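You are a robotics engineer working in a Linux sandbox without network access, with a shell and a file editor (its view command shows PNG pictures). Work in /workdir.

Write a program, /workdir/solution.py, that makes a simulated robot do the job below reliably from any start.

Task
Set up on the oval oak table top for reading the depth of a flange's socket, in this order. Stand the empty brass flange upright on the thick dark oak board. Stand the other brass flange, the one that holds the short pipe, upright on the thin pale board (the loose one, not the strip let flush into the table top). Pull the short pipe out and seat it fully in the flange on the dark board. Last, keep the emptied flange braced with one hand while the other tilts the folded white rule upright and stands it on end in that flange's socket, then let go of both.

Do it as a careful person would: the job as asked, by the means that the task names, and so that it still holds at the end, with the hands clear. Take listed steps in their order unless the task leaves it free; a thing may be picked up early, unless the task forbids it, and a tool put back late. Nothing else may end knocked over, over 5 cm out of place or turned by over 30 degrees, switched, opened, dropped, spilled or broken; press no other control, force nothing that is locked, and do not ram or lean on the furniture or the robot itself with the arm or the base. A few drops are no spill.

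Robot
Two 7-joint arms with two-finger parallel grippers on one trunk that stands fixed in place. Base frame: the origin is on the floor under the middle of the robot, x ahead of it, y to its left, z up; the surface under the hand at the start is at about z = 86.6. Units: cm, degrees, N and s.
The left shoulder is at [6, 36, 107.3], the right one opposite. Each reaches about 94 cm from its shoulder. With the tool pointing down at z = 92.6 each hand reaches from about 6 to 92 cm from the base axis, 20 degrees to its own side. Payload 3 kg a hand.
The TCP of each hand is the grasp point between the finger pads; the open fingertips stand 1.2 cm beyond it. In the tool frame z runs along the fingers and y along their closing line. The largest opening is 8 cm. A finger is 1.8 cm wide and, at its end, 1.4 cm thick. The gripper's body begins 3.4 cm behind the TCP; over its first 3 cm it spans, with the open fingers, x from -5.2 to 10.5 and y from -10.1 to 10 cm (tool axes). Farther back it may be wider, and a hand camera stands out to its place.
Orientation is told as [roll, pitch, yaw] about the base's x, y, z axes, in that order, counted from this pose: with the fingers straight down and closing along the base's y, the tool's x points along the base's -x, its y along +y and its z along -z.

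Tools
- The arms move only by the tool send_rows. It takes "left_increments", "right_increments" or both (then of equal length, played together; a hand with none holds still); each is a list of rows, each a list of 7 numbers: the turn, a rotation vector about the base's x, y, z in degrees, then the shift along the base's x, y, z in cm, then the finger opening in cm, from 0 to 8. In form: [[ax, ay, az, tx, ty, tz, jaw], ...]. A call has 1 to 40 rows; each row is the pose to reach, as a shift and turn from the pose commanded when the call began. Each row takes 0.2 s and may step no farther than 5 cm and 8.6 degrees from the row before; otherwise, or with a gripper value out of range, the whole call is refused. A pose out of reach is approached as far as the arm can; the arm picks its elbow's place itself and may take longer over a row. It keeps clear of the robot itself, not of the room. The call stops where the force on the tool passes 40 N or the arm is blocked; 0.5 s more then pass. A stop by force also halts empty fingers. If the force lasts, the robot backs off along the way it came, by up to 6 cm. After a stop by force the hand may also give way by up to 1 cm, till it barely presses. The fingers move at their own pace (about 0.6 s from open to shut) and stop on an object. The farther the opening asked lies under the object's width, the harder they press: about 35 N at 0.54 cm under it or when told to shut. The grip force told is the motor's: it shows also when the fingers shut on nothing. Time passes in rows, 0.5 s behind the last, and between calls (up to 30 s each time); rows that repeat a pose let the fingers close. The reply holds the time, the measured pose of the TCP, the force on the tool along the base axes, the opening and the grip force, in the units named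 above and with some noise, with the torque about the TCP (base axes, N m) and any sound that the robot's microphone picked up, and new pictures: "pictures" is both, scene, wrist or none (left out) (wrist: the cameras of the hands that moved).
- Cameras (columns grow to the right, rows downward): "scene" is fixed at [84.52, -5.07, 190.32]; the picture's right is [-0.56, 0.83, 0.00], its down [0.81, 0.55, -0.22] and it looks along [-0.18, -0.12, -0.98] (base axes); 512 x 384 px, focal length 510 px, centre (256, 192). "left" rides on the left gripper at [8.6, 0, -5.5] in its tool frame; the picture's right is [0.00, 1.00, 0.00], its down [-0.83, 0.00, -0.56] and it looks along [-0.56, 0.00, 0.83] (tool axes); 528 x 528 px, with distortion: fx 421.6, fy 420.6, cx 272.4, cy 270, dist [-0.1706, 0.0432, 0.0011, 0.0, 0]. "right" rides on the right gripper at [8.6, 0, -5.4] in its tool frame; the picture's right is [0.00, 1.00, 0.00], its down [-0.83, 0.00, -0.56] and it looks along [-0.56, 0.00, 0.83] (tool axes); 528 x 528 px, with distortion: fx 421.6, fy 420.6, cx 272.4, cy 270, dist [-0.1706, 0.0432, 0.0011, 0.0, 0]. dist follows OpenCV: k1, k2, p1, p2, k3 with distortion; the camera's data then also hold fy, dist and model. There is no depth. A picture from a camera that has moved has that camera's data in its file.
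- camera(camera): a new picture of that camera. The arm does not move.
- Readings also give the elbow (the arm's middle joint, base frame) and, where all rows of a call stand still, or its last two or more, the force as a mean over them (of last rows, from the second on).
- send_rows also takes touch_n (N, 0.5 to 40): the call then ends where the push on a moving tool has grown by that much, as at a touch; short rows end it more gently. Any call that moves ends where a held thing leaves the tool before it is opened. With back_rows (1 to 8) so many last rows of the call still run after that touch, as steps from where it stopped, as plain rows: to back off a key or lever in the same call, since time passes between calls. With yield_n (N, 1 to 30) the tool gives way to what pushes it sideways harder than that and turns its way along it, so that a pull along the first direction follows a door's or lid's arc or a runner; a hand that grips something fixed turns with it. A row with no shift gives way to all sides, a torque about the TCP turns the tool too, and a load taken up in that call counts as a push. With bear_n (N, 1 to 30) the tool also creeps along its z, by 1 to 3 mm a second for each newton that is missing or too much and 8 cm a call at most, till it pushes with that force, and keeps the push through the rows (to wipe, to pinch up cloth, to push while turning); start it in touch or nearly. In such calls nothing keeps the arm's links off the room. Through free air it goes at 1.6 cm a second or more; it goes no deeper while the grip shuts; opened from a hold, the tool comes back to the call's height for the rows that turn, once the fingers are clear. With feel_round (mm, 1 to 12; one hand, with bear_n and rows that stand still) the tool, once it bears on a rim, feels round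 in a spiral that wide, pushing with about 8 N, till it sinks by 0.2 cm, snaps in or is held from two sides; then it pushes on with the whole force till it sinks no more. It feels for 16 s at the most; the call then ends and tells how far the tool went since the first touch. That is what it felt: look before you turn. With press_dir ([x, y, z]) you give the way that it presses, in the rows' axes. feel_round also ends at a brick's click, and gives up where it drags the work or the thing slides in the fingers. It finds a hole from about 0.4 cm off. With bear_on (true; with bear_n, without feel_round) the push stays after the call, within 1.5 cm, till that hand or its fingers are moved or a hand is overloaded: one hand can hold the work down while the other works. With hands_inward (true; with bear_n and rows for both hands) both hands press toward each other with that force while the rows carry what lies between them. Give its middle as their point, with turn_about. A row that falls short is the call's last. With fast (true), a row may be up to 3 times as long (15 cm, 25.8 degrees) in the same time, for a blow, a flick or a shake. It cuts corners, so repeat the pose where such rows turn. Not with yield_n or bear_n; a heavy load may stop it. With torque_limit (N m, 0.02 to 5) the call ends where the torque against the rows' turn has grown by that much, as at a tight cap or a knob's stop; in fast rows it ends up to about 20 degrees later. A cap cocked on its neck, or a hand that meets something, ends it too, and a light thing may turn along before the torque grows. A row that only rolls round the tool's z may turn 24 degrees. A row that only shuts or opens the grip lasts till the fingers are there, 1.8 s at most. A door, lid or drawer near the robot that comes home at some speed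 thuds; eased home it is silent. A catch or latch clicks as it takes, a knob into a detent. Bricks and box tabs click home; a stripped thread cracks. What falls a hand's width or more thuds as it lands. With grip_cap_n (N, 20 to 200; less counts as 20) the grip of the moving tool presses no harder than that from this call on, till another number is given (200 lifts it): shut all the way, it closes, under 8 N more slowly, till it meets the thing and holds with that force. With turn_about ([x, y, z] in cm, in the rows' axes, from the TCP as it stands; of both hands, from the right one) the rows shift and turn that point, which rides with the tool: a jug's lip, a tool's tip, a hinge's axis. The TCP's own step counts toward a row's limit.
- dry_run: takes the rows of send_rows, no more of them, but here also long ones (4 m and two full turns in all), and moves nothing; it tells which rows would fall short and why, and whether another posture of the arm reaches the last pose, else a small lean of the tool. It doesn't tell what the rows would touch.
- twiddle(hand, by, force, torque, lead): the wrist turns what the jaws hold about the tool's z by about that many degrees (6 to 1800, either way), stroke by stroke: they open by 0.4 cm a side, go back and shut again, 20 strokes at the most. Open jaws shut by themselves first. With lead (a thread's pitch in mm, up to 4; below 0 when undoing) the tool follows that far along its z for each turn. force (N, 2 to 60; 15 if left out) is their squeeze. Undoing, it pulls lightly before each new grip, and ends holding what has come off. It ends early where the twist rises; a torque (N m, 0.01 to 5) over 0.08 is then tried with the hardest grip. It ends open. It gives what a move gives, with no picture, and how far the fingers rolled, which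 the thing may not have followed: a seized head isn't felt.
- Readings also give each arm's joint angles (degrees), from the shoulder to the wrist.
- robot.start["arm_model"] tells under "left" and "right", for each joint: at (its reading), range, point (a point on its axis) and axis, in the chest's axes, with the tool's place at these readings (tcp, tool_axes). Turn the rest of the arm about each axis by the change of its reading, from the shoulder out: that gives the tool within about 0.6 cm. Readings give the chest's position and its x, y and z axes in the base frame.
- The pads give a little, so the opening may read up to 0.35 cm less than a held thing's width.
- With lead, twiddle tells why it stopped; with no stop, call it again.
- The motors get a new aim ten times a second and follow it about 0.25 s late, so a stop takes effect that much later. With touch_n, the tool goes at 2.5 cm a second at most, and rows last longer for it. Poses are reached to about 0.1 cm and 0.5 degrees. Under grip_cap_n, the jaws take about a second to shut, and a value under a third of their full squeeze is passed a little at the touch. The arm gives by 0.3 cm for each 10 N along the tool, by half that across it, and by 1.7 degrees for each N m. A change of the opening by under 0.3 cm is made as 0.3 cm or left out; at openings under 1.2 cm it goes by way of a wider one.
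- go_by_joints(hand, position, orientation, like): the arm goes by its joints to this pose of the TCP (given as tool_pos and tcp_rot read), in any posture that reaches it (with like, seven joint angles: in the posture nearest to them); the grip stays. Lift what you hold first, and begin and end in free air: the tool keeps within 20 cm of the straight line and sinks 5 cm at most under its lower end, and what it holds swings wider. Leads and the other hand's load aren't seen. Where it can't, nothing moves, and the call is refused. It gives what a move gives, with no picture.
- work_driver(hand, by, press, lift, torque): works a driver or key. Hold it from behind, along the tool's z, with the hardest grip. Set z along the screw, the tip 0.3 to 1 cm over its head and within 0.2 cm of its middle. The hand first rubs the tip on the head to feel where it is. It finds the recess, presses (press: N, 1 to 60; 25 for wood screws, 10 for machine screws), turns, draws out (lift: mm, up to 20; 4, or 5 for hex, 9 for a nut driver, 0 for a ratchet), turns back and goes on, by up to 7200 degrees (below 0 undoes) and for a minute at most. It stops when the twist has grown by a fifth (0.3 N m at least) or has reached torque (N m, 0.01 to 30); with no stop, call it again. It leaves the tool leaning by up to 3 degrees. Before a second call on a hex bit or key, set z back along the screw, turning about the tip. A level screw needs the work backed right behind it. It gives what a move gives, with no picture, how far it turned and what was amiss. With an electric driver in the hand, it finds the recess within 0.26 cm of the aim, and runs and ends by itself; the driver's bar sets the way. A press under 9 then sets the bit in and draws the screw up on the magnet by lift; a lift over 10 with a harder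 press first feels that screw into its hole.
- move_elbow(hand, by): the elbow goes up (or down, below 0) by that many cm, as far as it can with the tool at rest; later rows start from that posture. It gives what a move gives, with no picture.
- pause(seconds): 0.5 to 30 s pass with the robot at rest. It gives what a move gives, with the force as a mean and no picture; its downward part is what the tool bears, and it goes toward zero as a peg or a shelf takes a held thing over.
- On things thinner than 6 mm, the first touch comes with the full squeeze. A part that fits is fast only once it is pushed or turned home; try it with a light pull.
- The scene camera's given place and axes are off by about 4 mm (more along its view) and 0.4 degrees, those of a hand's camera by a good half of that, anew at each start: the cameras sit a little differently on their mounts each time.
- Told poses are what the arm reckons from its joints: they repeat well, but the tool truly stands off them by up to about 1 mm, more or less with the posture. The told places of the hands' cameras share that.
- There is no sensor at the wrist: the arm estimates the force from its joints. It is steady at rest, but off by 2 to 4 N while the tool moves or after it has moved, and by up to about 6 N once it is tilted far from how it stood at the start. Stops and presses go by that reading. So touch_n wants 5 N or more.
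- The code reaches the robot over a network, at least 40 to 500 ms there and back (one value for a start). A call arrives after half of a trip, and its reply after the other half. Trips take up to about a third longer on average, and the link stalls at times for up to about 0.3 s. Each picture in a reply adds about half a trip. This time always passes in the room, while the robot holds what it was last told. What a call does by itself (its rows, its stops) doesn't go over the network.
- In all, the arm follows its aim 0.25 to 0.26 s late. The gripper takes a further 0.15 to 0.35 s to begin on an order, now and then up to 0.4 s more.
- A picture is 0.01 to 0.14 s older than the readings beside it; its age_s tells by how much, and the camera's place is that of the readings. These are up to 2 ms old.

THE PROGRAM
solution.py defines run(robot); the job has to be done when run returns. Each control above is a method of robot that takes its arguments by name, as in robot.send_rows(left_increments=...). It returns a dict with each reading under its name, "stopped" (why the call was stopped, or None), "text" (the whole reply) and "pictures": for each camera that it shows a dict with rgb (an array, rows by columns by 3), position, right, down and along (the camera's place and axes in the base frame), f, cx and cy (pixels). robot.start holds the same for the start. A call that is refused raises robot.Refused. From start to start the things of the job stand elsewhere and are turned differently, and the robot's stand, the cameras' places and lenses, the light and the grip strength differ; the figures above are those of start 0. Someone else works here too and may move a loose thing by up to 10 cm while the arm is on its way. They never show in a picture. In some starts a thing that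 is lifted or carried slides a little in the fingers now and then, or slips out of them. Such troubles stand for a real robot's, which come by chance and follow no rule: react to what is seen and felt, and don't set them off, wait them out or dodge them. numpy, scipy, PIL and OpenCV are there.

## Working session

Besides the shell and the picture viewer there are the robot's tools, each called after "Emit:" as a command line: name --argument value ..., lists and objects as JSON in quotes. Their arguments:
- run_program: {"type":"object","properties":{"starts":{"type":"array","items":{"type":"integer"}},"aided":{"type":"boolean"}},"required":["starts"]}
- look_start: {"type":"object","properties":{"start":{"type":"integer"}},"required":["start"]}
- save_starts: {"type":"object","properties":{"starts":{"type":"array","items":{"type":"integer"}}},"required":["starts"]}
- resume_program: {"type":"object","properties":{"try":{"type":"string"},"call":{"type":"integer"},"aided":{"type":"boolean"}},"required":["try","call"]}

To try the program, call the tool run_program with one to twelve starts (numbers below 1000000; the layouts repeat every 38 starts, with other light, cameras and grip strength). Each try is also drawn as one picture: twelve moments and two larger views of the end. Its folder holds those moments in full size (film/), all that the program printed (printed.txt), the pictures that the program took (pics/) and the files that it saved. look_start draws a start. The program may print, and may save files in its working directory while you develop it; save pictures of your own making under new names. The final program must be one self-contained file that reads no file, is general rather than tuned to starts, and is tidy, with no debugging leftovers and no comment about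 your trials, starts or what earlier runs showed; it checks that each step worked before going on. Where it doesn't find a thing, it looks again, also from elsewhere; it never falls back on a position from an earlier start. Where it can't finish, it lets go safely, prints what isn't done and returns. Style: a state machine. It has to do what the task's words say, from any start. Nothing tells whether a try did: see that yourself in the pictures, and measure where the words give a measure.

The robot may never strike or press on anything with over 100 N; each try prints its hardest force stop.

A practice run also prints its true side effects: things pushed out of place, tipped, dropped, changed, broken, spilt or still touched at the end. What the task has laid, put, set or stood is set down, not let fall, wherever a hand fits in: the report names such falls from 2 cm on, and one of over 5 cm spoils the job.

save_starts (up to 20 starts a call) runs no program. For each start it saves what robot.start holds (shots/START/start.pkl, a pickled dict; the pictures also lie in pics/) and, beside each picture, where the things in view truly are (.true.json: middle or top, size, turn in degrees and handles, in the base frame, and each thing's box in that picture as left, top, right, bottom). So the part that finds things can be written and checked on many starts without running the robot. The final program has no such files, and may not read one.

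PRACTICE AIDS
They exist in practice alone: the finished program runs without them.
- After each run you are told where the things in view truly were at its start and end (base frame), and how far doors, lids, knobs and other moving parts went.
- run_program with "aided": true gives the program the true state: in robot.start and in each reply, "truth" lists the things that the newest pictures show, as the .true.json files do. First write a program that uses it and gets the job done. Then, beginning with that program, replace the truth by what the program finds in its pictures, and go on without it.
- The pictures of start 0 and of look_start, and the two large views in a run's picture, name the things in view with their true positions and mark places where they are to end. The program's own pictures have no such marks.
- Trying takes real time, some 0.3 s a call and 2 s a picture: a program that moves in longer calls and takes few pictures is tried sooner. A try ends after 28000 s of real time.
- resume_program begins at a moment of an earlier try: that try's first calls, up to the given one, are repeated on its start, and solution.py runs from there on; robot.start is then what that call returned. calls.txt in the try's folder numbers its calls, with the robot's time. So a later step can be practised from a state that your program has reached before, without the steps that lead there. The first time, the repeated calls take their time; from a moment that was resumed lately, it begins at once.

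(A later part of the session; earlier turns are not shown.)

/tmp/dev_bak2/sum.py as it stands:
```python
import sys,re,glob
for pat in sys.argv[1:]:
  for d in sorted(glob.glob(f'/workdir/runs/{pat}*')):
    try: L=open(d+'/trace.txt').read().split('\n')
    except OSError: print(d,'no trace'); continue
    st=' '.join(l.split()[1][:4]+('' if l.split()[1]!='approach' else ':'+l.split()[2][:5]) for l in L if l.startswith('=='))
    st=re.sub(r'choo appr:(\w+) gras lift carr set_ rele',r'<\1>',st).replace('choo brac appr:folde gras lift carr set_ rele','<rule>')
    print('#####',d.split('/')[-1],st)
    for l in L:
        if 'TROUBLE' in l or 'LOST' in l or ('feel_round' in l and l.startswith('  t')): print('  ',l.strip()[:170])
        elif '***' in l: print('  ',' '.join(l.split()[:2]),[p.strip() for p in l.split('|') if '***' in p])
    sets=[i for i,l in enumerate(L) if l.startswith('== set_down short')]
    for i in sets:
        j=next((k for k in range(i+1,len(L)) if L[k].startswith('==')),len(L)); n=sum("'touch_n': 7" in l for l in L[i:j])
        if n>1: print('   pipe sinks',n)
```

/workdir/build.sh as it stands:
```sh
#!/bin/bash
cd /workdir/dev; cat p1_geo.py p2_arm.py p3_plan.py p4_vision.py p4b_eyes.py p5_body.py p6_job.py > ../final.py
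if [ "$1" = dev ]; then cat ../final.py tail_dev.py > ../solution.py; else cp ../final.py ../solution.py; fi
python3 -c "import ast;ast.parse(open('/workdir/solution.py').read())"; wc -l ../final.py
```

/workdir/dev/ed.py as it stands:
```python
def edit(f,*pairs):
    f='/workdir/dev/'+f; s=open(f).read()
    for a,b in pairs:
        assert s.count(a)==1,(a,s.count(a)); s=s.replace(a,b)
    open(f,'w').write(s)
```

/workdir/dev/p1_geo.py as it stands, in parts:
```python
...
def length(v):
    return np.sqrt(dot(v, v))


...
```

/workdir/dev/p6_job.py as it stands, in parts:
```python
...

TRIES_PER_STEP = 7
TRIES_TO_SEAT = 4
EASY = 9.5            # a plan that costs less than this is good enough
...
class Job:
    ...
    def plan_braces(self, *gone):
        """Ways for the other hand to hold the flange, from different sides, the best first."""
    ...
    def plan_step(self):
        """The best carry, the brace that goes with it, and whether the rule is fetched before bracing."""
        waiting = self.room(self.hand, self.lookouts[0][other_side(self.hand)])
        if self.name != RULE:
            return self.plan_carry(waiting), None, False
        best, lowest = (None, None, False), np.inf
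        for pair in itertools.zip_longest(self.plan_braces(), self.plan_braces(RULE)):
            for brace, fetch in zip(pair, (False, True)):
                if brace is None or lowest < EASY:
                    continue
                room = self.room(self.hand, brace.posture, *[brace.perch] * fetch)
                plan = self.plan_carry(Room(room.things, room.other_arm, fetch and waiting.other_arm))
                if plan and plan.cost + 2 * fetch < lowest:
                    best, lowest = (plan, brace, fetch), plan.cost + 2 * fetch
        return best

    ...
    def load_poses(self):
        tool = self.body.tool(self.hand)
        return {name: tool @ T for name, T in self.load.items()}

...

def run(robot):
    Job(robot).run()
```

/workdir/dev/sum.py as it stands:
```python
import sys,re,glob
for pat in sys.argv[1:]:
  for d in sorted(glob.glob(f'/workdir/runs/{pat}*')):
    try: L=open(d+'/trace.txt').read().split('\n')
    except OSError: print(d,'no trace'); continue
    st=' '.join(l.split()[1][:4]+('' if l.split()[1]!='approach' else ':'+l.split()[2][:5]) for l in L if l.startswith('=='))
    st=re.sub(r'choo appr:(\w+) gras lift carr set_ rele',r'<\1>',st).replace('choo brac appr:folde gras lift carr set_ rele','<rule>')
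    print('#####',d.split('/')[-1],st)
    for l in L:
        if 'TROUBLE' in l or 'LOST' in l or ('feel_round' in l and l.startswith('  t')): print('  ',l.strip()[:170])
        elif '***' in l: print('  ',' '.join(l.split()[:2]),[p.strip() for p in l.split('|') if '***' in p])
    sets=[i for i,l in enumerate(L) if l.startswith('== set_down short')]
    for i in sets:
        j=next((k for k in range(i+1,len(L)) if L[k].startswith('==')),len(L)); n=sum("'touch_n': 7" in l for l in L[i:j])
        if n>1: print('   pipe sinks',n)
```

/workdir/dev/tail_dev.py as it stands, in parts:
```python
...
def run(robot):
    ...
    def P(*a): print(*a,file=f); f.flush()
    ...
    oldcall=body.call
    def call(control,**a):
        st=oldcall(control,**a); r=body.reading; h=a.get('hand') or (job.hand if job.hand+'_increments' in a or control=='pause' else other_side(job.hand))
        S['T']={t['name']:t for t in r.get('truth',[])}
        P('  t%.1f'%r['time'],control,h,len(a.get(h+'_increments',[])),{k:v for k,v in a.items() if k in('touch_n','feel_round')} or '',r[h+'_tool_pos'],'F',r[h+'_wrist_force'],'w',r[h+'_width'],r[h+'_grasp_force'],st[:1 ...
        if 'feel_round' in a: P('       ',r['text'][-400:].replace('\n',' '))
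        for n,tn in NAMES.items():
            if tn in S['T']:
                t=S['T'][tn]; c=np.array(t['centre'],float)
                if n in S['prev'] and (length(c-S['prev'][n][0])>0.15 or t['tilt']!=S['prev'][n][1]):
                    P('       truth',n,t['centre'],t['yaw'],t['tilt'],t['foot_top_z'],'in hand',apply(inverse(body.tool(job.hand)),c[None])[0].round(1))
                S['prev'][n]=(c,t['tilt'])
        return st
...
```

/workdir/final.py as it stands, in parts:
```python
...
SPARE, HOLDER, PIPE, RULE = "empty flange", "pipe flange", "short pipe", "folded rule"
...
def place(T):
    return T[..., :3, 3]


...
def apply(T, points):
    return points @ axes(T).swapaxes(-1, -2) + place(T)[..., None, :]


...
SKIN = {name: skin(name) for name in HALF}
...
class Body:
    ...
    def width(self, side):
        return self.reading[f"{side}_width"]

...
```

```bash
cd /workdir; python3 - <<'E'
exec(open('/workdir/dev/ed.py').read())
edit('p6_job.py',
('''        for pair in itertools.zip_longest(self.plan_braces(), self.plan_braces(RULE)):
''','''        for rank, pair in enumerate(itertools.zip_longest(self.plan_braces(), self.plan_braces(RULE))):
'''),("lowest < EASY:","lowest < EASY + 3 * rank:"))
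edit('tail_dev.py',
("    def call(control,**a):\n        st=oldcall(control,**a);",'''    rng=np.random.default_rng(int(robot.start['pictures']['scene']['rgb'].sum())); INJ=dict(name=INJECT and INJECT[rng.integers(len(INJECT))],rows=int(rng.integers(4,34)))
    def injecting(control,**a):
        key=job.hand+'_increments'
        if job.load and job.name==INJ['name'] and S['state'] in('lift','carry') and len(a.get(key,[]))>2:
            if len(a[key])>=INJ['rows']:
                INJ['name']=None; oldcall(control,**{key:a[key][:max(1,INJ['rows'])]})
                P('!! INJECTED slip',job.name,'foot z %.1f'%apply(job.load_poses()[job.name],SKIN[job.name])[:,2].min(),place(job.load_poses()[job.name]).round(1))
                oldcall(control,**{key:[[0]*6+[min(8,body.width(job.hand)+0.6)]]*2}); oldcall(control,**{key:[[0]*7]*2})
                return 'the held thing left the tool (injected)'
            INJ['rows']-=len(a[key])
        return oldcall(control,**a)
    def call(control,**a):
        st=injecting(control,**a);'''),
("def run(robot):\n","INJECT=@INJECT@\ndef run(robot):\n"))
edit('sum.py',("if 'TROUBLE' in l","if '!!' in l"))
s=open('/workdir/build.sh').read().replace('cat ../final.py tail_dev.py > ../solution.py','(cat ../final.py; sed "s/@INJECT@/[$2]/" tail_dev.py) > ../solution.py')
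open('/workdir/build.sh','w').write(s)
E
./build.sh dev "HOLDER,PIPE,PIPE,RULE,RULE"; tail -5 solution.py | cut -c1-80; grep -n "^INJECT" solution.py
```

```text
1802 ../final.py
                if n==job.name or n==job.base in FLANGES: s+=' (%.2f %.2f %.2f t
        P('     look',len(log)-1,[v.camera[0] for v in views],s)
    job.eyes.look=look
    job.run()
    print('cpu %.0f s, %.0f MB, %d looks'%(time.process_time(),resource.getrusag
1808:INJECT=[HOLDER,PIPE,PIPE,RULE,RULE]
```

Emit:
run_program --starts '[17,18,19,20,21,22,23,33]' --aided true

```text
start 17: the program ran to its end; ended at 365 s after 147 calls; force stops 0; side effects: none; picture: runs/012_start17/film.png
truly, at the start (base frame, cm): spare flange middle [72.8, -19.1, 93.6], turned -135.0 degrees; dark oak sample middle [90.1, -31.0, 92.3], turned -18.0 degrees; pipe flange middle [84.0, -3.5, 93.6], turned -105.0 degrees; thin test board middle [60.8, -8.5, 91.0], turned -45.0 degrees; short pipe middle [84.0, -3.5, 97.1], turned -125.0 degrees; spare flange socket top [72.8, -19.1, 91.2], turned -147.0 degrees; folding rule middle [57.7, -24.6, 92.1], turned -76.0 degrees; flange socket top [84.0, -3.5, 91.3], turned -135.0 degrees; wireless charger middle [71.7, 8.4, 88.5], turned -143.0 degrees; foam mounting pad middle [71.6, 8.5, 87.2], turned -143.0 degrees; plywood cover plate middle [86.3, 6.4, 90.1], turned -143.0 degrees
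truly, at the end (base frame, cm): spare flange middle [90.2, -30.9, 97.4], turned 180.0 degrees; dark oak sample middle [90.1, -31.0, 92.3], turned -18.0 degrees; pipe flange middle [61.0, -8.8, 94.8], turned -105.0 degrees; thin test board middle [60.8, -8.5, 91.0], turned -45.0 degrees; short pipe middle [90.2, -30.9, 100.9], turned -125.0 degrees; spare flange socket top [90.2, -30.9, 95.0], turned 168.0 degrees; folding rule middle [61.1, -8.7, 104.2], turned -150.0 degrees; flange socket top [61.0, -8.8, 92.5], turned -135.0 degrees; wireless charger middle [71.7, 8.4, 88.5], turned -143.0 degrees; foam mounting pad middle [71.6, 8.5, 87.2], turned -143.0 degrees
grasp: the empty flange is not where it was
carry: the right hand the held thing left the tool (injected)
All four steps are done.
cpu 82 s, 290 MB, 35 looks

start 18: the program ran to its end; ended at 496 s after 188 calls; force stops 0; side effects: none; picture: runs/012_start18/film.png
truly, at the start (base frame, cm): spare flange middle [72.8, -19.1, 93.6], turned -135.0 degrees; dark oak sample middle [85.0, -30.3, 92.3], turned -60.0 degrees; pipe flange middle [84.0, -3.5, 93.6], turned -105.0 degrees; thin test board middle [60.8, -8.5, 91.0], turned -45.0 degrees; short pipe middle [84.0, -3.5, 97.1], turned -125.0 degrees; spare flange socket top [72.8, -19.1, 91.2], turned -147.0 degrees; folding rule middle [62.1, -28.3, 92.1], turned -174.0 degrees; flange socket top [84.0, -3.5, 91.3], turned -135.0 degrees; wireless charger middle [71.7, 8.4, 88.5], turned -143.0 degrees; foam mounting pad middle [71.6, 8.5, 87.2], turned -143.0 degrees; paint brush middle [55.5, 43.5, 86.8], turned 45.0 degrees; plywood cover plate middle [86.3, 6.4, 90.1], turned -143.0 degrees
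truly, at the end (base frame, cm): spare flange middle [85.1, -30.3, 97.4], turned -136.0 degrees; dark oak sample middle [85.0, -30.3, 92.3], turned -60.0 degrees; pipe flange middle [60.8, -8.5, 94.8], turned -107.0 degrees; thin test board middle [60.8, -8.5, 91.0], turned -45.0 degrees; short pipe middle [85.3, -30.4, 100.9], turned 169.0 degrees; spare flange socket top [85.1, -30.3, 95.0], turned -148.0 degrees; folding rule middle [60.9, -8.5, 104.2], turned -155.0 degrees; flange socket top [60.8, -8.5, 92.5], turned -137.0 degrees; wireless charger middle [71.7, 8.4, 88.5], turned -143.0 degrees; foam mounting pad middle [71.6, 8.5, 87.2], turned -143.0 degrees
grasp: the empty flange is not where it was
carry: the right hand stopped in row 8 (right hand): the held thing left the tool; the commanded pose is now the measured one
carry: the right hand stopped in row 6 (right hand): the held thing left the tool; the commanded pose is now the measured one
lift: the right hand stopped in row 4 (right hand): the held thing left the tool; the commanded pose is now the measured one
carry: the right hand the held thing left the tool (injected)
All four steps are done.
cpu 68 s, 266 MB, 44 looks

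start 19: the program ran to its end; ended at 286 s after 115 calls; force stops 0; side effects: none; picture: runs/012_start19/film.png
truly, at the start (base frame, cm): spare flange middle [72.8, -19.1, 93.6], turned -135.0 degrees; dark oak sample middle [83.4, -34.7, 92.3], turned -35.0 degrees; pipe flange middle [84.0, -3.5, 93.6], turned -105.0 degrees; thin test board middle [60.8, -8.5, 91.0], turned -45.0 degrees; short pipe middle [84.0, -3.5, 97.1], turned -125.0 degrees; spare flange socket top [72.8, -19.1, 91.2], turned -147.0 degrees; folding rule middle [59.3, -24.7, 92.1], turned -47.0 degrees; flange socket top [84.0, -3.5, 91.3], turned -135.0 degrees; wireless charger middle [71.7, 8.4, 88.5], turned -143.0 degrees; foam mounting pad middle [71.6, 8.5, 87.2], turned -143.0 degrees
truly, at the end (base frame, cm): spare flange middle [83.6, -34.9, 97.4], turned -135.0 degrees; dark oak sample middle [83.4, -34.7, 92.3], turned -35.0 degrees; pipe flange middle [60.8, -8.6, 94.8], turned -105.0 degrees; thin test board middle [60.8, -8.5, 91.0], turned -45.0 degrees; short pipe middle [83.7, -34.9, 100.9], turned -124.0 degrees; spare flange socket top [83.6, -34.9, 95.0], turned -147.0 degrees; folding rule middle [60.8, -8.5, 104.2], turned -153.0 degrees; flange socket top [60.8, -8.6, 92.5], turned -134.0 degrees; paint brush middle [55.5, 43.5, 86.8], turned 45.0 degrees; wireless charger middle [71.7, 8.4, 88.5], turned -143.0 degrees; foam mounting pad middle [71.6, 8.5, 87.2], turned -143.0 degrees
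lift: the right hand the held thing left the tool (injected)
All four steps are done.
cpu 53 s, 259 MB, 29 looks

start 20: the program ran to its end; ended at 399 s after 145 calls; force stops 0; side effects: none; picture: runs/012_start20/film.png
truly, at the start (base frame, cm): spare flange middle [72.8, -19.1, 93.6], turned -135.0 degrees; dark oak sample middle [89.8, -32.1, 92.3], turned -57.0 degrees; pipe flange middle [84.0, -3.5, 93.6], turned -105.0 degrees; thin test board middle [60.8, -8.5, 91.0], turned -45.0 degrees; short pipe middle [84.0, -3.5, 97.1], turned -125.0 degrees; spare flange socket top [72.8, -19.1, 91.2], turned -147.0 degrees; folding rule middle [58.8, -28.1, 92.1], turned -71.0 degrees; flange socket top [84.0, -3.5, 91.3], turned -135.0 degrees; wireless charger middle [71.7, 8.4, 88.5], turned -143.0 degrees; foam mounting pad middle [71.6, 8.5, 87.2], turned -143.0 degrees; plywood cover plate middle [86.3, 6.4, 90.1], turned -143.0 degrees; paint brush middle [55.5, 43.5, 86.8], turned 45.0 degrees
truly, at the end (base frame, cm): spare flange middle [90.0, -32.2, 97.4], turned -136.0 degrees; dark oak sample middle [89.8, -32.1, 92.3], turned -57.0 degrees; pipe flange middle [60.7, -8.5, 94.8], turned -102.0 degrees; thin test board middle [60.8, -8.5, 91.0], turned -45.0 degrees; short pipe middle [90.1, -32.1, 100.9], turned -124.0 degrees; spare flange socket top [90.0, -32.2, 95.0], turned -148.0 degrees; folding rule middle [60.8, -8.4, 104.2], turned -151.0 degrees; flange socket top [60.7, -8.5, 92.5], turned -132.0 degrees; paint brush middle [55.5, 43.5, 86.8], turned 45.0 degrees; wireless charger middle [71.7, 8.4, 88.5], turned -143.0 degrees; foam mounting pad middle [71.6, 8.5, 87.2], turned -143.0 degrees
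lift: the right hand the held thing left the tool (injected)
lift: the right hand stopped in row 4 (right hand): the held thing left the tool; the commanded pose is now the measured one
All four steps are done.
cpu 63 s, 264 MB, 34 looks

start 21: the program ran to its end; ended at 288 s after 122 calls; force stops 0; side effects: none; picture: runs/012_start21/film.png
truly, at the start (base frame, cm): spare flange middle [91.2, -26.6, 93.6], turned 114.0 degrees; dark oak sample middle [76.3, -40.2, 92.3], turned -124.0 degrees; pipe flange middle [87.5, 0.0, 93.6], turned -105.0 degrees; thin test board middle [64.3, -4.9, 91.0], turned -45.0 degrees; short pipe middle [87.5, 0.0, 97.1], turned -125.0 degrees; spare flange socket top [91.2, -26.6, 91.2], turned 102.0 degrees; folding rule middle [67.9, -30.6, 92.1], turned 35.0 degrees; flange socket top [87.5, 0.0, 91.3], turned -135.0 degrees; wireless charger middle [75.3, 12.0, 88.5], turned -143.0 degrees; foam mounting pad middle [75.2, 12.0, 87.2], turned -143.0 degrees
truly, at the end (base frame, cm): spare flange middle [76.3, -40.4, 97.4], turned 114.0 degrees; dark oak sample middle [76.3, -40.2, 92.3], turned -124.0 degrees; pipe flange middle [64.3, -5.0, 94.8], turned -106.0 degrees; thin test board middle [64.3, -4.9, 91.0], turned -45.0 degrees; short pipe middle [76.2, -40.5, 100.9], turned -127.0 degrees; folding rule middle [64.4, -4.9, 104.2], turned -154.0 degrees; flange socket top [64.3, -5.0, 92.5], turned -135.0 degrees; wireless charger middle [75.3, 12.0, 88.5], turned -143.0 degrees; foam mounting pad middle [75.2, 12.0, 87.2], turned -143.0 degrees
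carry: the right hand the held thing left the tool (injected)
All four steps are done.
cpu 60 s, 259 MB, 30 looks

start 22: the program ran to its end; ended at 301 s after 119 calls; force stops 0; side effects: none; picture: runs/012_start22/film.png
truly, at the start (base frame, cm): spare flange middle [72.8, -19.1, 93.6], turned -135.0 degrees; dark oak sample middle [88.1, -33.4, 92.3], turned 21.0 degrees; pipe flange middle [84.0, -3.5, 93.6], turned -105.0 degrees; thin test board middle [60.8, -8.5, 91.0], turned -45.0 degrees; short pipe middle [84.0, -3.5, 97.1], turned -125.0 degrees; spare flange socket top [72.8, -19.1, 91.2], turned -147.0 degrees; folding rule middle [59.0, -22.1, 92.1], turned 119.0 degrees; flange socket top [84.0, -3.5, 91.3], turned -135.0 degrees; wireless charger middle [71.7, 8.4, 88.5], turned -143.0 degrees; foam mounting pad middle [71.6, 8.5, 87.2], turned -143.0 degrees; plywood cover plate middle [86.3, 6.4, 90.1], turned -143.0 degrees
truly, at the end (base frame, cm): spare flange middle [88.2, -33.4, 97.4], turned -135.0 degrees; dark oak sample middle [88.1, -33.4, 92.3], turned 21.0 degrees; pipe flange middle [60.6, -8.4, 94.8], turned -105.0 degrees; thin test board middle [60.8, -8.5, 91.0], turned -45.0 degrees; short pipe middle [88.3, -33.4, 100.9], turned 84.0 degrees; spare flange socket top [88.2, -33.4, 95.0], turned -147.0 degrees; folding rule middle [60.6, -8.4, 104.2], turned -155.0 degrees; flange socket top [60.6, -8.4, 92.5], turned -135.0 degrees; paint brush middle [55.5, 43.5, 86.8], turned 45.0 degrees; wireless charger middle [71.7, 8.4, 88.5], turned -143.0 degrees; foam mounting pad middle [71.6, 8.5, 87.2], turned -143.0 degrees
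carry: the right hand the held thing left the tool (injected)
All four steps are done.
cpu 58 s, 242 MB, 30 looks

start 23: the program ran to its end; ended at 801 s after 316 calls; force stops 0; side effects: none; picture: runs/012_start23/film.png
truly, at the start (base frame, cm): spare flange middle [72.8, -19.1, 93.6], turned -135.0 degrees; dark oak sample middle [89.7, -29.3, 92.3], turned 176.0 degrees; pipe flange middle [84.0, -3.5, 93.6], turned -105.0 degrees; thin test board middle [60.8, -8.5, 91.0], turned -45.0 degrees; short pipe middle [84.0, -3.5, 97.1], turned -125.0 degrees; spare flange socket top [72.8, -19.1, 91.2], turned -147.0 degrees; folding rule middle [61.2, -32.1, 92.1], turned 157.0 degrees; flange socket top [84.0, -3.5, 91.3], turned -135.0 degrees; wireless charger middle [71.7, 8.4, 88.5], turned -143.0 degrees; foam mounting pad middle [71.6, 8.5, 87.2], turned -143.0 degrees; plywood cover plate middle [86.3, 6.4, 90.1], turned -143.0 degrees
truly, at the end (base frame, cm): spare flange middle [89.6, -29.3, 97.4], turned -135.0 degrees; dark oak sample middle [89.7, -29.3, 92.3], turned 176.0 degrees; pipe flange middle [61.0, -8.2, 94.8], turned -111.0 degrees; thin test board middle [60.8, -8.5, 91.0], turned -45.0 degrees; short pipe middle [89.7, -29.3, 100.9], turned -129.0 degrees; spare flange socket top [89.6, -29.3, 95.0], turned -147.0 degrees; folding rule middle [37.4, -13.4, 87.4], turned 132.0 degrees; flange socket top [61.0, -8.2, 92.5], turned -140.0 degrees; wireless charger middle [71.7, 8.4, 88.5], turned -143.0 degrees; foam mounting pad middle [71.6, 8.5, 87.2], turned -143.0 degrees
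carry: the right hand stopped in row 4 (right hand): the held thing left the tool; the commanded pose is now the measured one
lift: the right hand stopped in row 8 (right hand): the held thing left the tool; the commanded pose is now the measured one
carry: the right hand the held thing left the tool (injected)
approach: the folded rule is not where it was
approach: the folded rule is not where it was
grasp: the right fingers closed to 0.0 cm
grasp: the right fingers closed to 0.0 cm
grasp: the right fingers closed to 0.0 cm
grasp: the right fingers closed to 0.0 cm
Not done: the folded rule is not seen standing in the pipe flange.
cpu 177 s, 302 MB, 62 looks

start 33: the program ran to its end; ended at 303 s after 119 calls; force stops 0; side effects: none; picture: runs/012_start33/film.png
truly, at the start (base frame, cm): spare flange middle [72.8, -19.1, 93.6], turned -135.0 degrees; dark oak sample middle [75.1, -41.9, 92.3], turned -58.0 degrees; pipe flange middle [84.0, -3.5, 93.6], turned -105.0 degrees; thin test board middle [60.8, -8.5, 91.0], turned -45.0 degrees; short pipe middle [84.0, -3.5, 97.1], turned -125.0 degrees; spare flange socket top [72.8, -19.1, 91.2], turned -147.0 degrees; folding rule middle [74.0, -8.6, 92.1], turned -46.0 degrees; flange socket top [84.0, -3.5, 91.3], turned -135.0 degrees; wireless charger middle [71.7, 8.4, 88.5], turned -143.0 degrees; foam mounting pad middle [71.6, 8.5, 87.2], turned -143.0 degrees
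truly, at the end (base frame, cm): spare flange middle [75.1, -41.9, 97.4], turned -135.0 degrees; dark oak sample middle [75.1, -41.9, 92.3], turned -58.0 degrees; pipe flange middle [60.8, -8.5, 94.8], turned -105.0 degrees; thin test board middle [60.8, -8.5, 91.0], turned -45.0 degrees; short pipe middle [75.1, -41.9, 100.9], turned -126.0 degrees; spare flange socket top [75.1, -41.9, 95.0], turned -147.0 degrees; folding rule middle [60.7, -8.5, 104.2], turned -154.0 degrees; flange socket top [60.8, -8.5, 92.5], turned -135.0 degrees; paint brush middle [55.5, 43.5, 86.8], turned 45.0 degrees; wireless charger middle [71.7, 8.4, 88.5], turned -143.0 degrees; foam mounting pad middle [71.6, 8.5, 87.2], turned -143.0 degrees; felt waxing block middle [50.2, 50.2, 87.8], turned -141.0 degrees
carry: the right hand the held thing left the tool (injected)
All four steps are done.
cpu 66 s, 254 MB, 31 looks
```

```bash
cd /workdir; python3 dev/sum.py 012 | cut -c1-230 | sed 's/the commanded pose.*//' | awk '/#####/{n=0} {if(n++<14)print}'; for r in 18 20 23; do grep -B4 -A3 "TROUBLE.*left the tool;" runs/012_start$r/trace.txt | grep -v "look\|^==\|TROUBLE" | cut -c1-130; done
```

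```text
##### 012_start17 surv choo appr:empty gras reco surv <empty> <pipe> <short> choo brac appr:folde gras lift carr reco surv <rule> surv choo fini
   again empty flange LOST  0.7s
   !! TROUBLE the empty flange is not where it was
   !! INJECTED slip folded rule foot z 98.8 [ 59.6 -23.  110.6]
   !! TROUBLE the right hand the held thing left the tool (injected)
##### 012_start18 surv choo appr:empty gras reco surv <empty> choo appr:pipe gras lift carr reco surv choo appr:pipe gras lift carr reco surv choo appr:pipe gras lift reco surv <pipe> choo appr:short gras lift carr reco surv <shor
   !! TROUBLE the empty flange is not where it was
   !! TROUBLE the right hand stopped in row 8 (right hand): the held thing left the tool; 
   !! TROUBLE the right hand stopped in row 6 (right hand): the held thing left the tool; 
   !! TROUBLE the right hand stopped in row 4 (right hand): the held thing left the tool; 
   !! INJECTED slip short pipe foot z 103.2 [ 67.3 -14.3 109. ]
   !! TROUBLE the right hand the held thing left the tool (injected)
##### 012_start19 surv <empty> <pipe> choo appr:short gras lift reco surv <short> <rule> surv choo fini
   !! INJECTED slip short pipe foot z 98.0 [ 60.6  -8.7 103.8]
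   !! TROUBLE the right hand the held thing left the tool (injected)
##### 012_start20 surv <empty> <pipe> choo appr:short gras lift reco surv <short> choo brac appr:folde gras lift reco surv <rule> surv choo fini
   !! INJECTED slip short pipe foot z 100.2 [ 60.6  -8.5 106. ]
   !! TROUBLE the right hand the held thing left the tool (injected)
   !! TROUBLE the right hand stopped in row 4 (right hand): the held thing left the tool; 
##### 012_start21 surv <empty> choo appr:pipe gras lift carr reco surv <pipe> <short> <rule> surv choo fini
   !! INJECTED slip pipe flange foot z 94.1 [83.8 -0.7 97.3]
   !! TROUBLE the right hand the held thing left the tool (injected)
##### 012_start22 surv <empty> <pipe> choo appr:short gras lift carr reco surv <short> <rule> surv choo fini
   !! INJECTED slip short pipe foot z 103.0 [ 65.7 -13.3 108.9]
   !! TROUBLE the right hand the held thing left the tool (injected)
##### 012_start23 surv <empty> choo appr:pipe gras lift carr reco surv <pipe> choo appr:short gras lift reco surv <short> choo brac appr:folde gras lift carr reco surv choo brac appr:folde reco surv choo brac appr:folde reco surv 
   !! TROUBLE the right hand stopped in row 4 (right hand): the held thing left the tool; 
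   !! TROUBLE the right hand stopped in row 8 (right hand): the held thing left the tool; 
   !! INJECTED slip folded rule foot z 96.9 [ 61.  -17.8 108.6]
   !! TROUBLE the right hand the held thing left the tool (injected)
   look 32 ['rule 13/60 e32.07 *** (23.66 -4.45 21.20 tilt 17.7/90)']
   look 33 ['rule 19/30 e27.56 *** (21.80 3.74 16.45 tilt 11.7/90)']
   look 34 ['rule 11/14 e29.29 *** (23.54 4.80 16.75 tilt 1.4/90)']
   look 35 ['rule 11/12 e29.46 *** (23.79 4.64 16.73 tilt 1.8/90)']
   look 36 ['rule 7/8 e55.78 *** (50.34 -14.61 19.08 tilt 11.5/90)']
   !! TROUBLE the folded rule is not where it was
   look 37 ['rule 41/62 e9.49 *** (6.43 -5.24 4.60 tilt 86.7/90)']
   look 38 ['rule 32/52 e9.15 *** (6.28 -5.46 3.81 tilt 90.0/90)']
   look 39 ['rule 27/46 e9.13 *** (6.27 -5.44 3.80 tilt 90.0/90)']
##### 012_start33 surv <empty> choo appr:pipe gras lift carr reco surv <pipe> <short> choo appr:folde gras lift carr brac carr set_ rele surv choo fini
   !! INJECTED slip pipe flange foot z 95.5 [84.  -3.4 98.7]
   !! TROUBLE the right hand the held thing left the tool (injected)
  t129.8 send_rows right 19  [74.99, -5.73, 99.38] F [-0.9, 1.3, -1.3] w 0.0 34.0 stopped in row 8 (right hand): the held thing le
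       truth pipe flange [77.9, -3.4, 93.6] -113.0 0 [90.4, 96.9] in hand [-3.6  0.3  5.9]
       truth short pipe [78.0, -3.2, 97.2] -139.0 0 [91.3, 103.0] in hand [-0.2  0.3  4.5]
  t132.2 pause right 0  [74.98, -5.76, 99.39] F [0.3, 1.7, -1.1] w 0.0 34.1  
  t136.4 send_rows right 17  [67.85, -12.57, 105.7] F [-0.2, 1.5, 0.9] w 0.0 33.8  
--
  t178.2 send_rows right 13  [71.24, -5.67, 98.83] F [-0.5, 0.3, 0.6] w 0.0 33.9 stopped in row 6 (right hand): the held thing lef
       truth pipe flange [75.4, -3.8, 93.6] -109.0 0 [90.4, 96.9] in hand [-2.8  1.6  6.1]
       truth short pipe [75.4, -3.7, 97.1] -141.0 0 [91.3, 103.0] in hand [0.4 1.6 4.7]
  t180.6 pause right 0  [71.25, -5.69, 98.84] F [-0.9, 0.4, -0.4] w 0.0 34.2  
  t184.9 send_rows right 17  [64.28, -12.64, 105.15] F [-0.3, 0.8, -1.5] w 0.0 34.5  
--
  t221.8 send_rows right 2  [74.73, -3.83, 95.46] F [-3.1, 0.7, 2.9] w 6.53 44.8  
  t224.5 send_rows right 4  [74.8, -3.85, 98.26] F [-0.7, -1.9, 0.9] w 4.81 43.9 stopped in row 4 (right hand): the held thing lef
  t226.8 pause right 0  [74.79, -3.85, 98.26] F [-0.5, -1.8, 0.8] w 4.81 43.9  
  t228.4 send_rows right 21 {'touch_n': 7} [74.79, -3.85, 98.25] F [-0.3, -1.7, 1.1] w 4.81 43.8 stopped in row 3 (right hand): th
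  t264.0 send_rows right 2  [59.21, -29.15, 92.88] F [0.5, -1.1, 1.2] w 1.7 21.2  
  t265.9 send_rows right 4  [59.15, -29.13, 95.46] F [1.4, 0.1, -2.1] w 0.0 10.4 stopped in row 4 (right hand): the held thing lef
  t268.3 pause right 0  [59.15, -29.12, 95.45] F [1.6, -0.1, -2.1] w 0.0 10.7  
  t272.6 send_rows right 17  [60.0, -31.71, 107.59] F [2.0, 1.1, -1.3] w 0.0 10.5  
  t85.6 send_rows right 19  [79.97, -4.54, 98.8] F [-1.7, 2.1, 1.3] w 0.0 33.1 stopped in row 4 (right hand): the held thing left 
       truth pipe flange [83.2, -2.2, 93.6] -114.0 0 [90.4, 96.9] in hand [-2.9  0.6  5.8]
       truth short pipe [83.1, -2.1, 97.1] -147.0 0 [91.3, 103.0] in hand [0.2 0.5 4.3]
  t87.7 pause right 0  [79.97, -4.53, 98.8] F [-1.7, 2.4, 1.2] w 0.0 33.6  
  t91.8 send_rows right 17  [72.99, -11.55, 105.1] F [0.4, 2.3, 1.2] w 0.0 33.4  
--
  t167.1 send_rows right 11  [60.48, -8.34, 107.36] F [-2.0, 0.5, -1.1] w 0.0 31.9 stopped in row 8 (right hand): the held thing l
       truth pipe flange [61.2, -8.4, 94.8] -109.0 0 [91.6, 98.1] in hand [ 5.3 -0.1 11.4]
       truth short pipe [61.3, -8.3, 98.3] -130.0 0 [92.5, 104.2] in hand [3.5 0.  8.4]
  t169.3 pause right 0  [60.49, -8.34, 107.32] F [-2.3, 0.6, -0.5] w 0.0 31.9  
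  t173.3 send_rows right 17  [55.3, -8.34, 118.59] F [-1.5, 2.0, 0.2] w 0.0 31.5  
```

```bash
cd /workdir; grep -v "go_by_joints\|send_rows [a-z]* 1  " runs/012_start18/trace.txt | awk '/== grasp pipe/{p=1} /== recover|== release/{p=0} p' | grep -v "^==\|touch_n': 12" | sed 's/| empty[^|]*//; s/| dark.*//; s/send_rows right//; s/stopped in row/STOP/' | cut -c1-120 | head -44
```

```text
     look 10 ['s', 'r']  | hold 6/7 e0.18 (-0.08 -0.09 -0.13 tilt 0.1/0) 
  t123.0  2  [83.53, -4.02, 95.42] F [-2.8, 0.7, 0.9] w 6.51 43.9  
  t124.8  4  [83.44, -4.0, 97.95] F [-1.4, 0.6, -9.8] w 6.51 43.0  
       truth pipe flange [84.0, -3.5, 96.2] -105.0 0 [92.9, 99.4] in hand [-1.2  0.   1.4]
       truth short pipe [84.0, -3.5, 99.7] -125.0 0 [93.8, 105.5] in hand [ 1.9  0.  -0.1]
     look 11 ['s', 'r']  | hold 8/9 e0.25 (-0.14 -0.09 -0.19 tilt 0.1/0) 
  t129.8  19  [74.99, -5.73, 99.38] F [-0.9, 1.3, -1.3] w 0.0 34.0 STOP 8 (right hand): the held thing left the tool; th
       truth pipe flange [77.9, -3.4, 93.6] -113.0 0 [90.4, 96.9] in hand [-3.6  0.3  5.9]
       truth short pipe [78.0, -3.2, 97.2] -139.0 0 [91.3, 103.0] in hand [-0.2  0.3  4.5]
!! TROUBLE the right hand STOP 8 (right hand): the held thing left the tool; the commanded pose is now the measured one
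     look 14 ['s', 'r']  | hold 9/10 e0.11 (-0.08 -0.05 -0.05 tilt 0.0/0) 
  t171.8  2  [77.4, -3.89, 94.95] F [-2.4, -0.5, 0.3] w 6.51 44.4  
  t173.6  4  [77.45, -3.85, 97.52] F [0.0, 1.0, -10.4] w 6.51 43.2  
       truth pipe flange [77.9, -3.4, 96.2] -113.0 0 [92.9, 99.5] in hand [-0.9  0.   1.2]
       truth short pipe [78.0, -3.2, 99.7] -139.0 0 [93.8, 105.6] in hand [ 2.3 -0.1 -0.2]
     look 15 ['s', 'r']  | hold 10/10 e0.16 (-0.04 -0.12 -0.08 tilt 0.1/0) 
  t178.2  13  [71.24, -5.67, 98.83] F [-0.5, 0.3, 0.6] w 0.0 33.9 STOP 6 (right hand): the held thing left the tool; the
       truth pipe flange [75.4, -3.8, 93.6] -109.0 0 [90.4, 96.9] in hand [-2.8  1.6  6.1]
       truth short pipe [75.4, -3.7, 97.1] -141.0 0 [91.3, 103.0] in hand [0.4 1.6 4.7]
!! TROUBLE the right hand STOP 6 (right hand): the held thing left the tool; the commanded pose is now the measured one
     look 18 ['s', 'r']  | hold 10/11 e0.09 (-0.08 0.02 -0.02 tilt 0.0/0) 
  t221.8  2  [74.73, -3.83, 95.46] F [-3.1, 0.7, 2.9] w 6.53 44.8  
  t224.5  4  [74.8, -3.85, 98.26] F [-0.7, -1.9, 0.9] w 4.81 43.9 STOP 4 (right hand): the held thing left the tool; the
!! TROUBLE the right hand STOP 4 (right hand): the held thing left the tool; the commanded pose is now the measured one
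     look 21 ['s', 'r']  | hold 11/13 e0.09 (-0.09 0.02 -0.02 tilt 0.0/0) 
  t267.6  2  [74.79, -3.89, 95.59] F [-0.8, -0.1, 1.8] w 6.51 43.9  
  t269.4  4  [74.77, -3.86, 98.13] F [-0.5, -1.1, -10.8] w 6.51 43.7  
       truth pipe flange [75.4, -3.8, 96.2] -107.0 0 [92.9, 99.4] in hand [-1.5 -0.   1.4]
       truth short pipe [75.4, -3.8, 99.7] -138.0 0 [93.8, 105.5] in hand [ 1.7 -0.1 -0.1]
     look 22 ['s', 'r']  | hold 13/14 e0.14 (-0.10 -0.05 -0.07 tilt 0.1/0) 
  t275.0  13  [60.23, -8.62, 99.3] F [-0.1, -1.3, -10.0] w 6.51 44.2  
       truth pipe flange [60.9, -8.6, 97.4] -107.0 0 [94.1, 100.6] in hand [-1.4 -0.   1.4]
       truth short pipe [60.9, -8.5, 100.9] -138.0 0 [95.0, 106.7] in hand [ 1.7 -0.1 -0.1]
       truth pipe flange [60.8, -8.5, 97.3] -107.0 0 [94.1, 100.6] in hand [-1.5 -0.1  1.4]
     look 23 ['s', 'r', 'l']  | hold 26/27 e0.11 (-0.07 -0.08 -0.03 tilt 0.2/0) 
  t281.9  17 {'touch_n': 7} [60.19, -8.7, 96.78] F [-1.9, -0.6, -8.1] w 6.51 44.6 STOP 11 (right hand): the force on the
       truth pipe flange [60.8, -8.7, 94.8] -107.0 0 [91.6, 98.1] in hand [-1.5  0.   1.4]
       truth short pipe [60.8, -8.6, 98.3] -138.0 0 [92.5, 104.2] in hand [ 1.6 -0.1 -0.1]
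```

View /workdir/runs/012_start23/film.png

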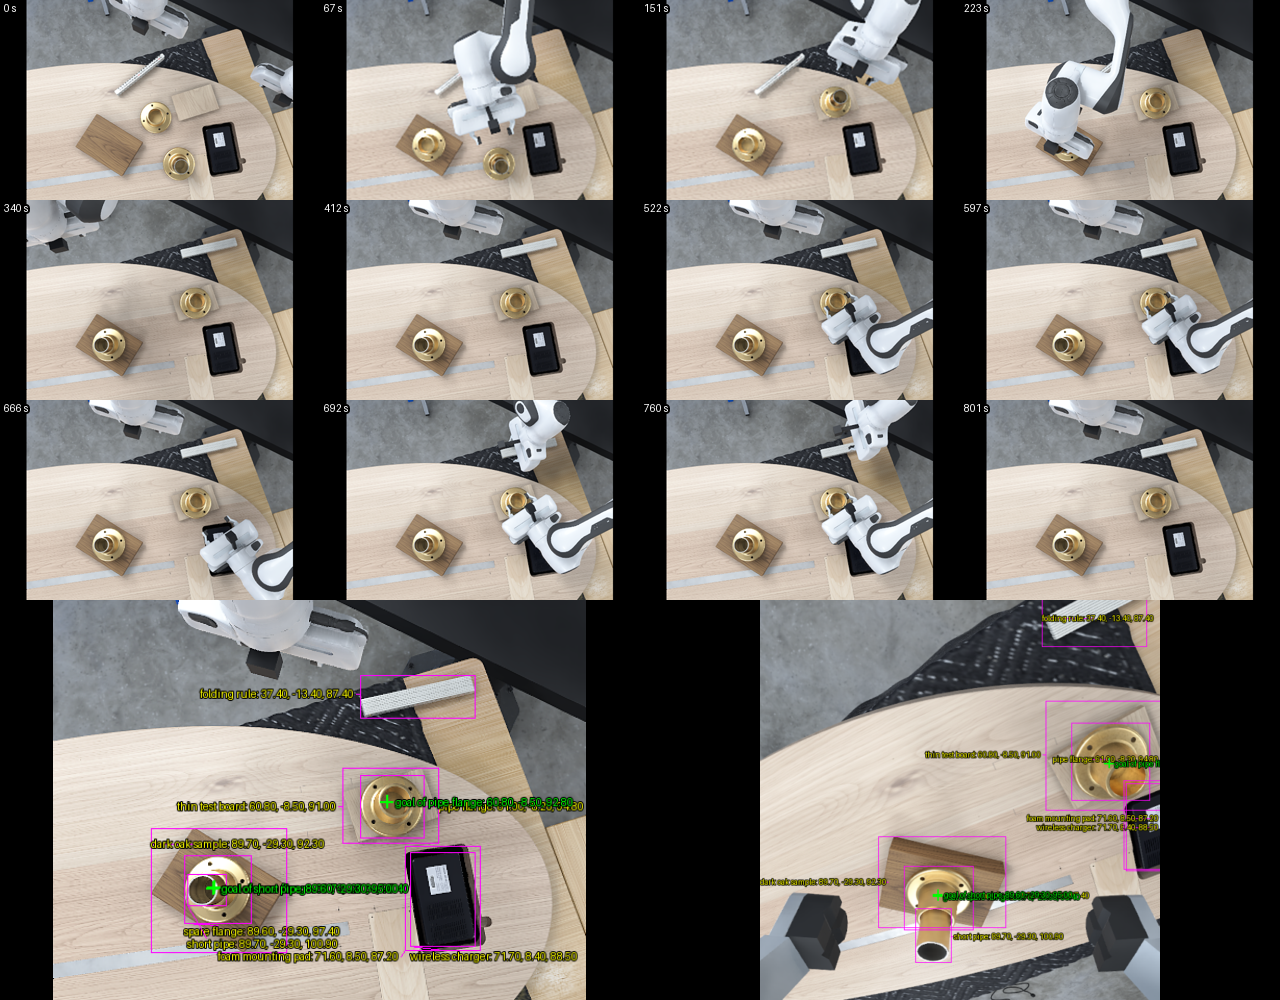

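```bash
cd /workdir; python3 - <<'E'
exec(open('/workdir/dev/ed.py').read())
s=open('/workdir/dev/tail_dev.py').read()
i=s.index("    rng=np.random"); j=s.index("    def call(control,**a):")
edit('tail_dev.py',(s[i:j],'''    rng=np.random.default_rng(int(robot.start['pictures']['scene']['rgb'].sum())); INJ={n:rng.uniform(a,b) for n,a,b in INJECT}
    def injecting(control,**a):
        """drop the load once it has come so far sideways"""
        key=job.hand+'_increments'
        if job.load and job.name in INJ and S['state']=='carry' and len(a.get(key,[]))>2:
            rows=np.array(a[key]); far=np.flatnonzero(length(rows[:,3:5])>INJ[job.name])
            if len(far):
                k=far[0]; last=rows[k-1] if k else rows[0]*0; d0,d1=length(last[3:5]),length(rows[k,3:5]); rows[k,:6]=(last+(rows[k]-last)*(INJ.pop(job.name)-d0)/(d1-d0))[:6]
                oldcall(control,**{key:rows[:k+1].tolist()})
                P('!! INJECTED slip',job.name,'foot z %.1f'%apply(job.load_poses()[job.name],SKIN[job.name])[:,2].min(),place(job.load_poses()[job.name]).round(1),'after %.1f'%length(rows[k,3:5]))
                oldcall(control,**{key:[[0]*6+[min(8,body.width(job.hand)+0.6)]]*2}); oldcall(control,**{key:[[0]*7]*2})
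                return 'injected slip'
        return oldcall(control,**a)
'''))
edit('p6_job.py',("TRIES_PER_STEP = 7","TRIES_PER_STEP = 9"))
E
./build.sh dev "(SPARE,4,10),(HOLDER,8,16),(PIPE,0.3,4)"
```

```text
1802 ../final.py
```

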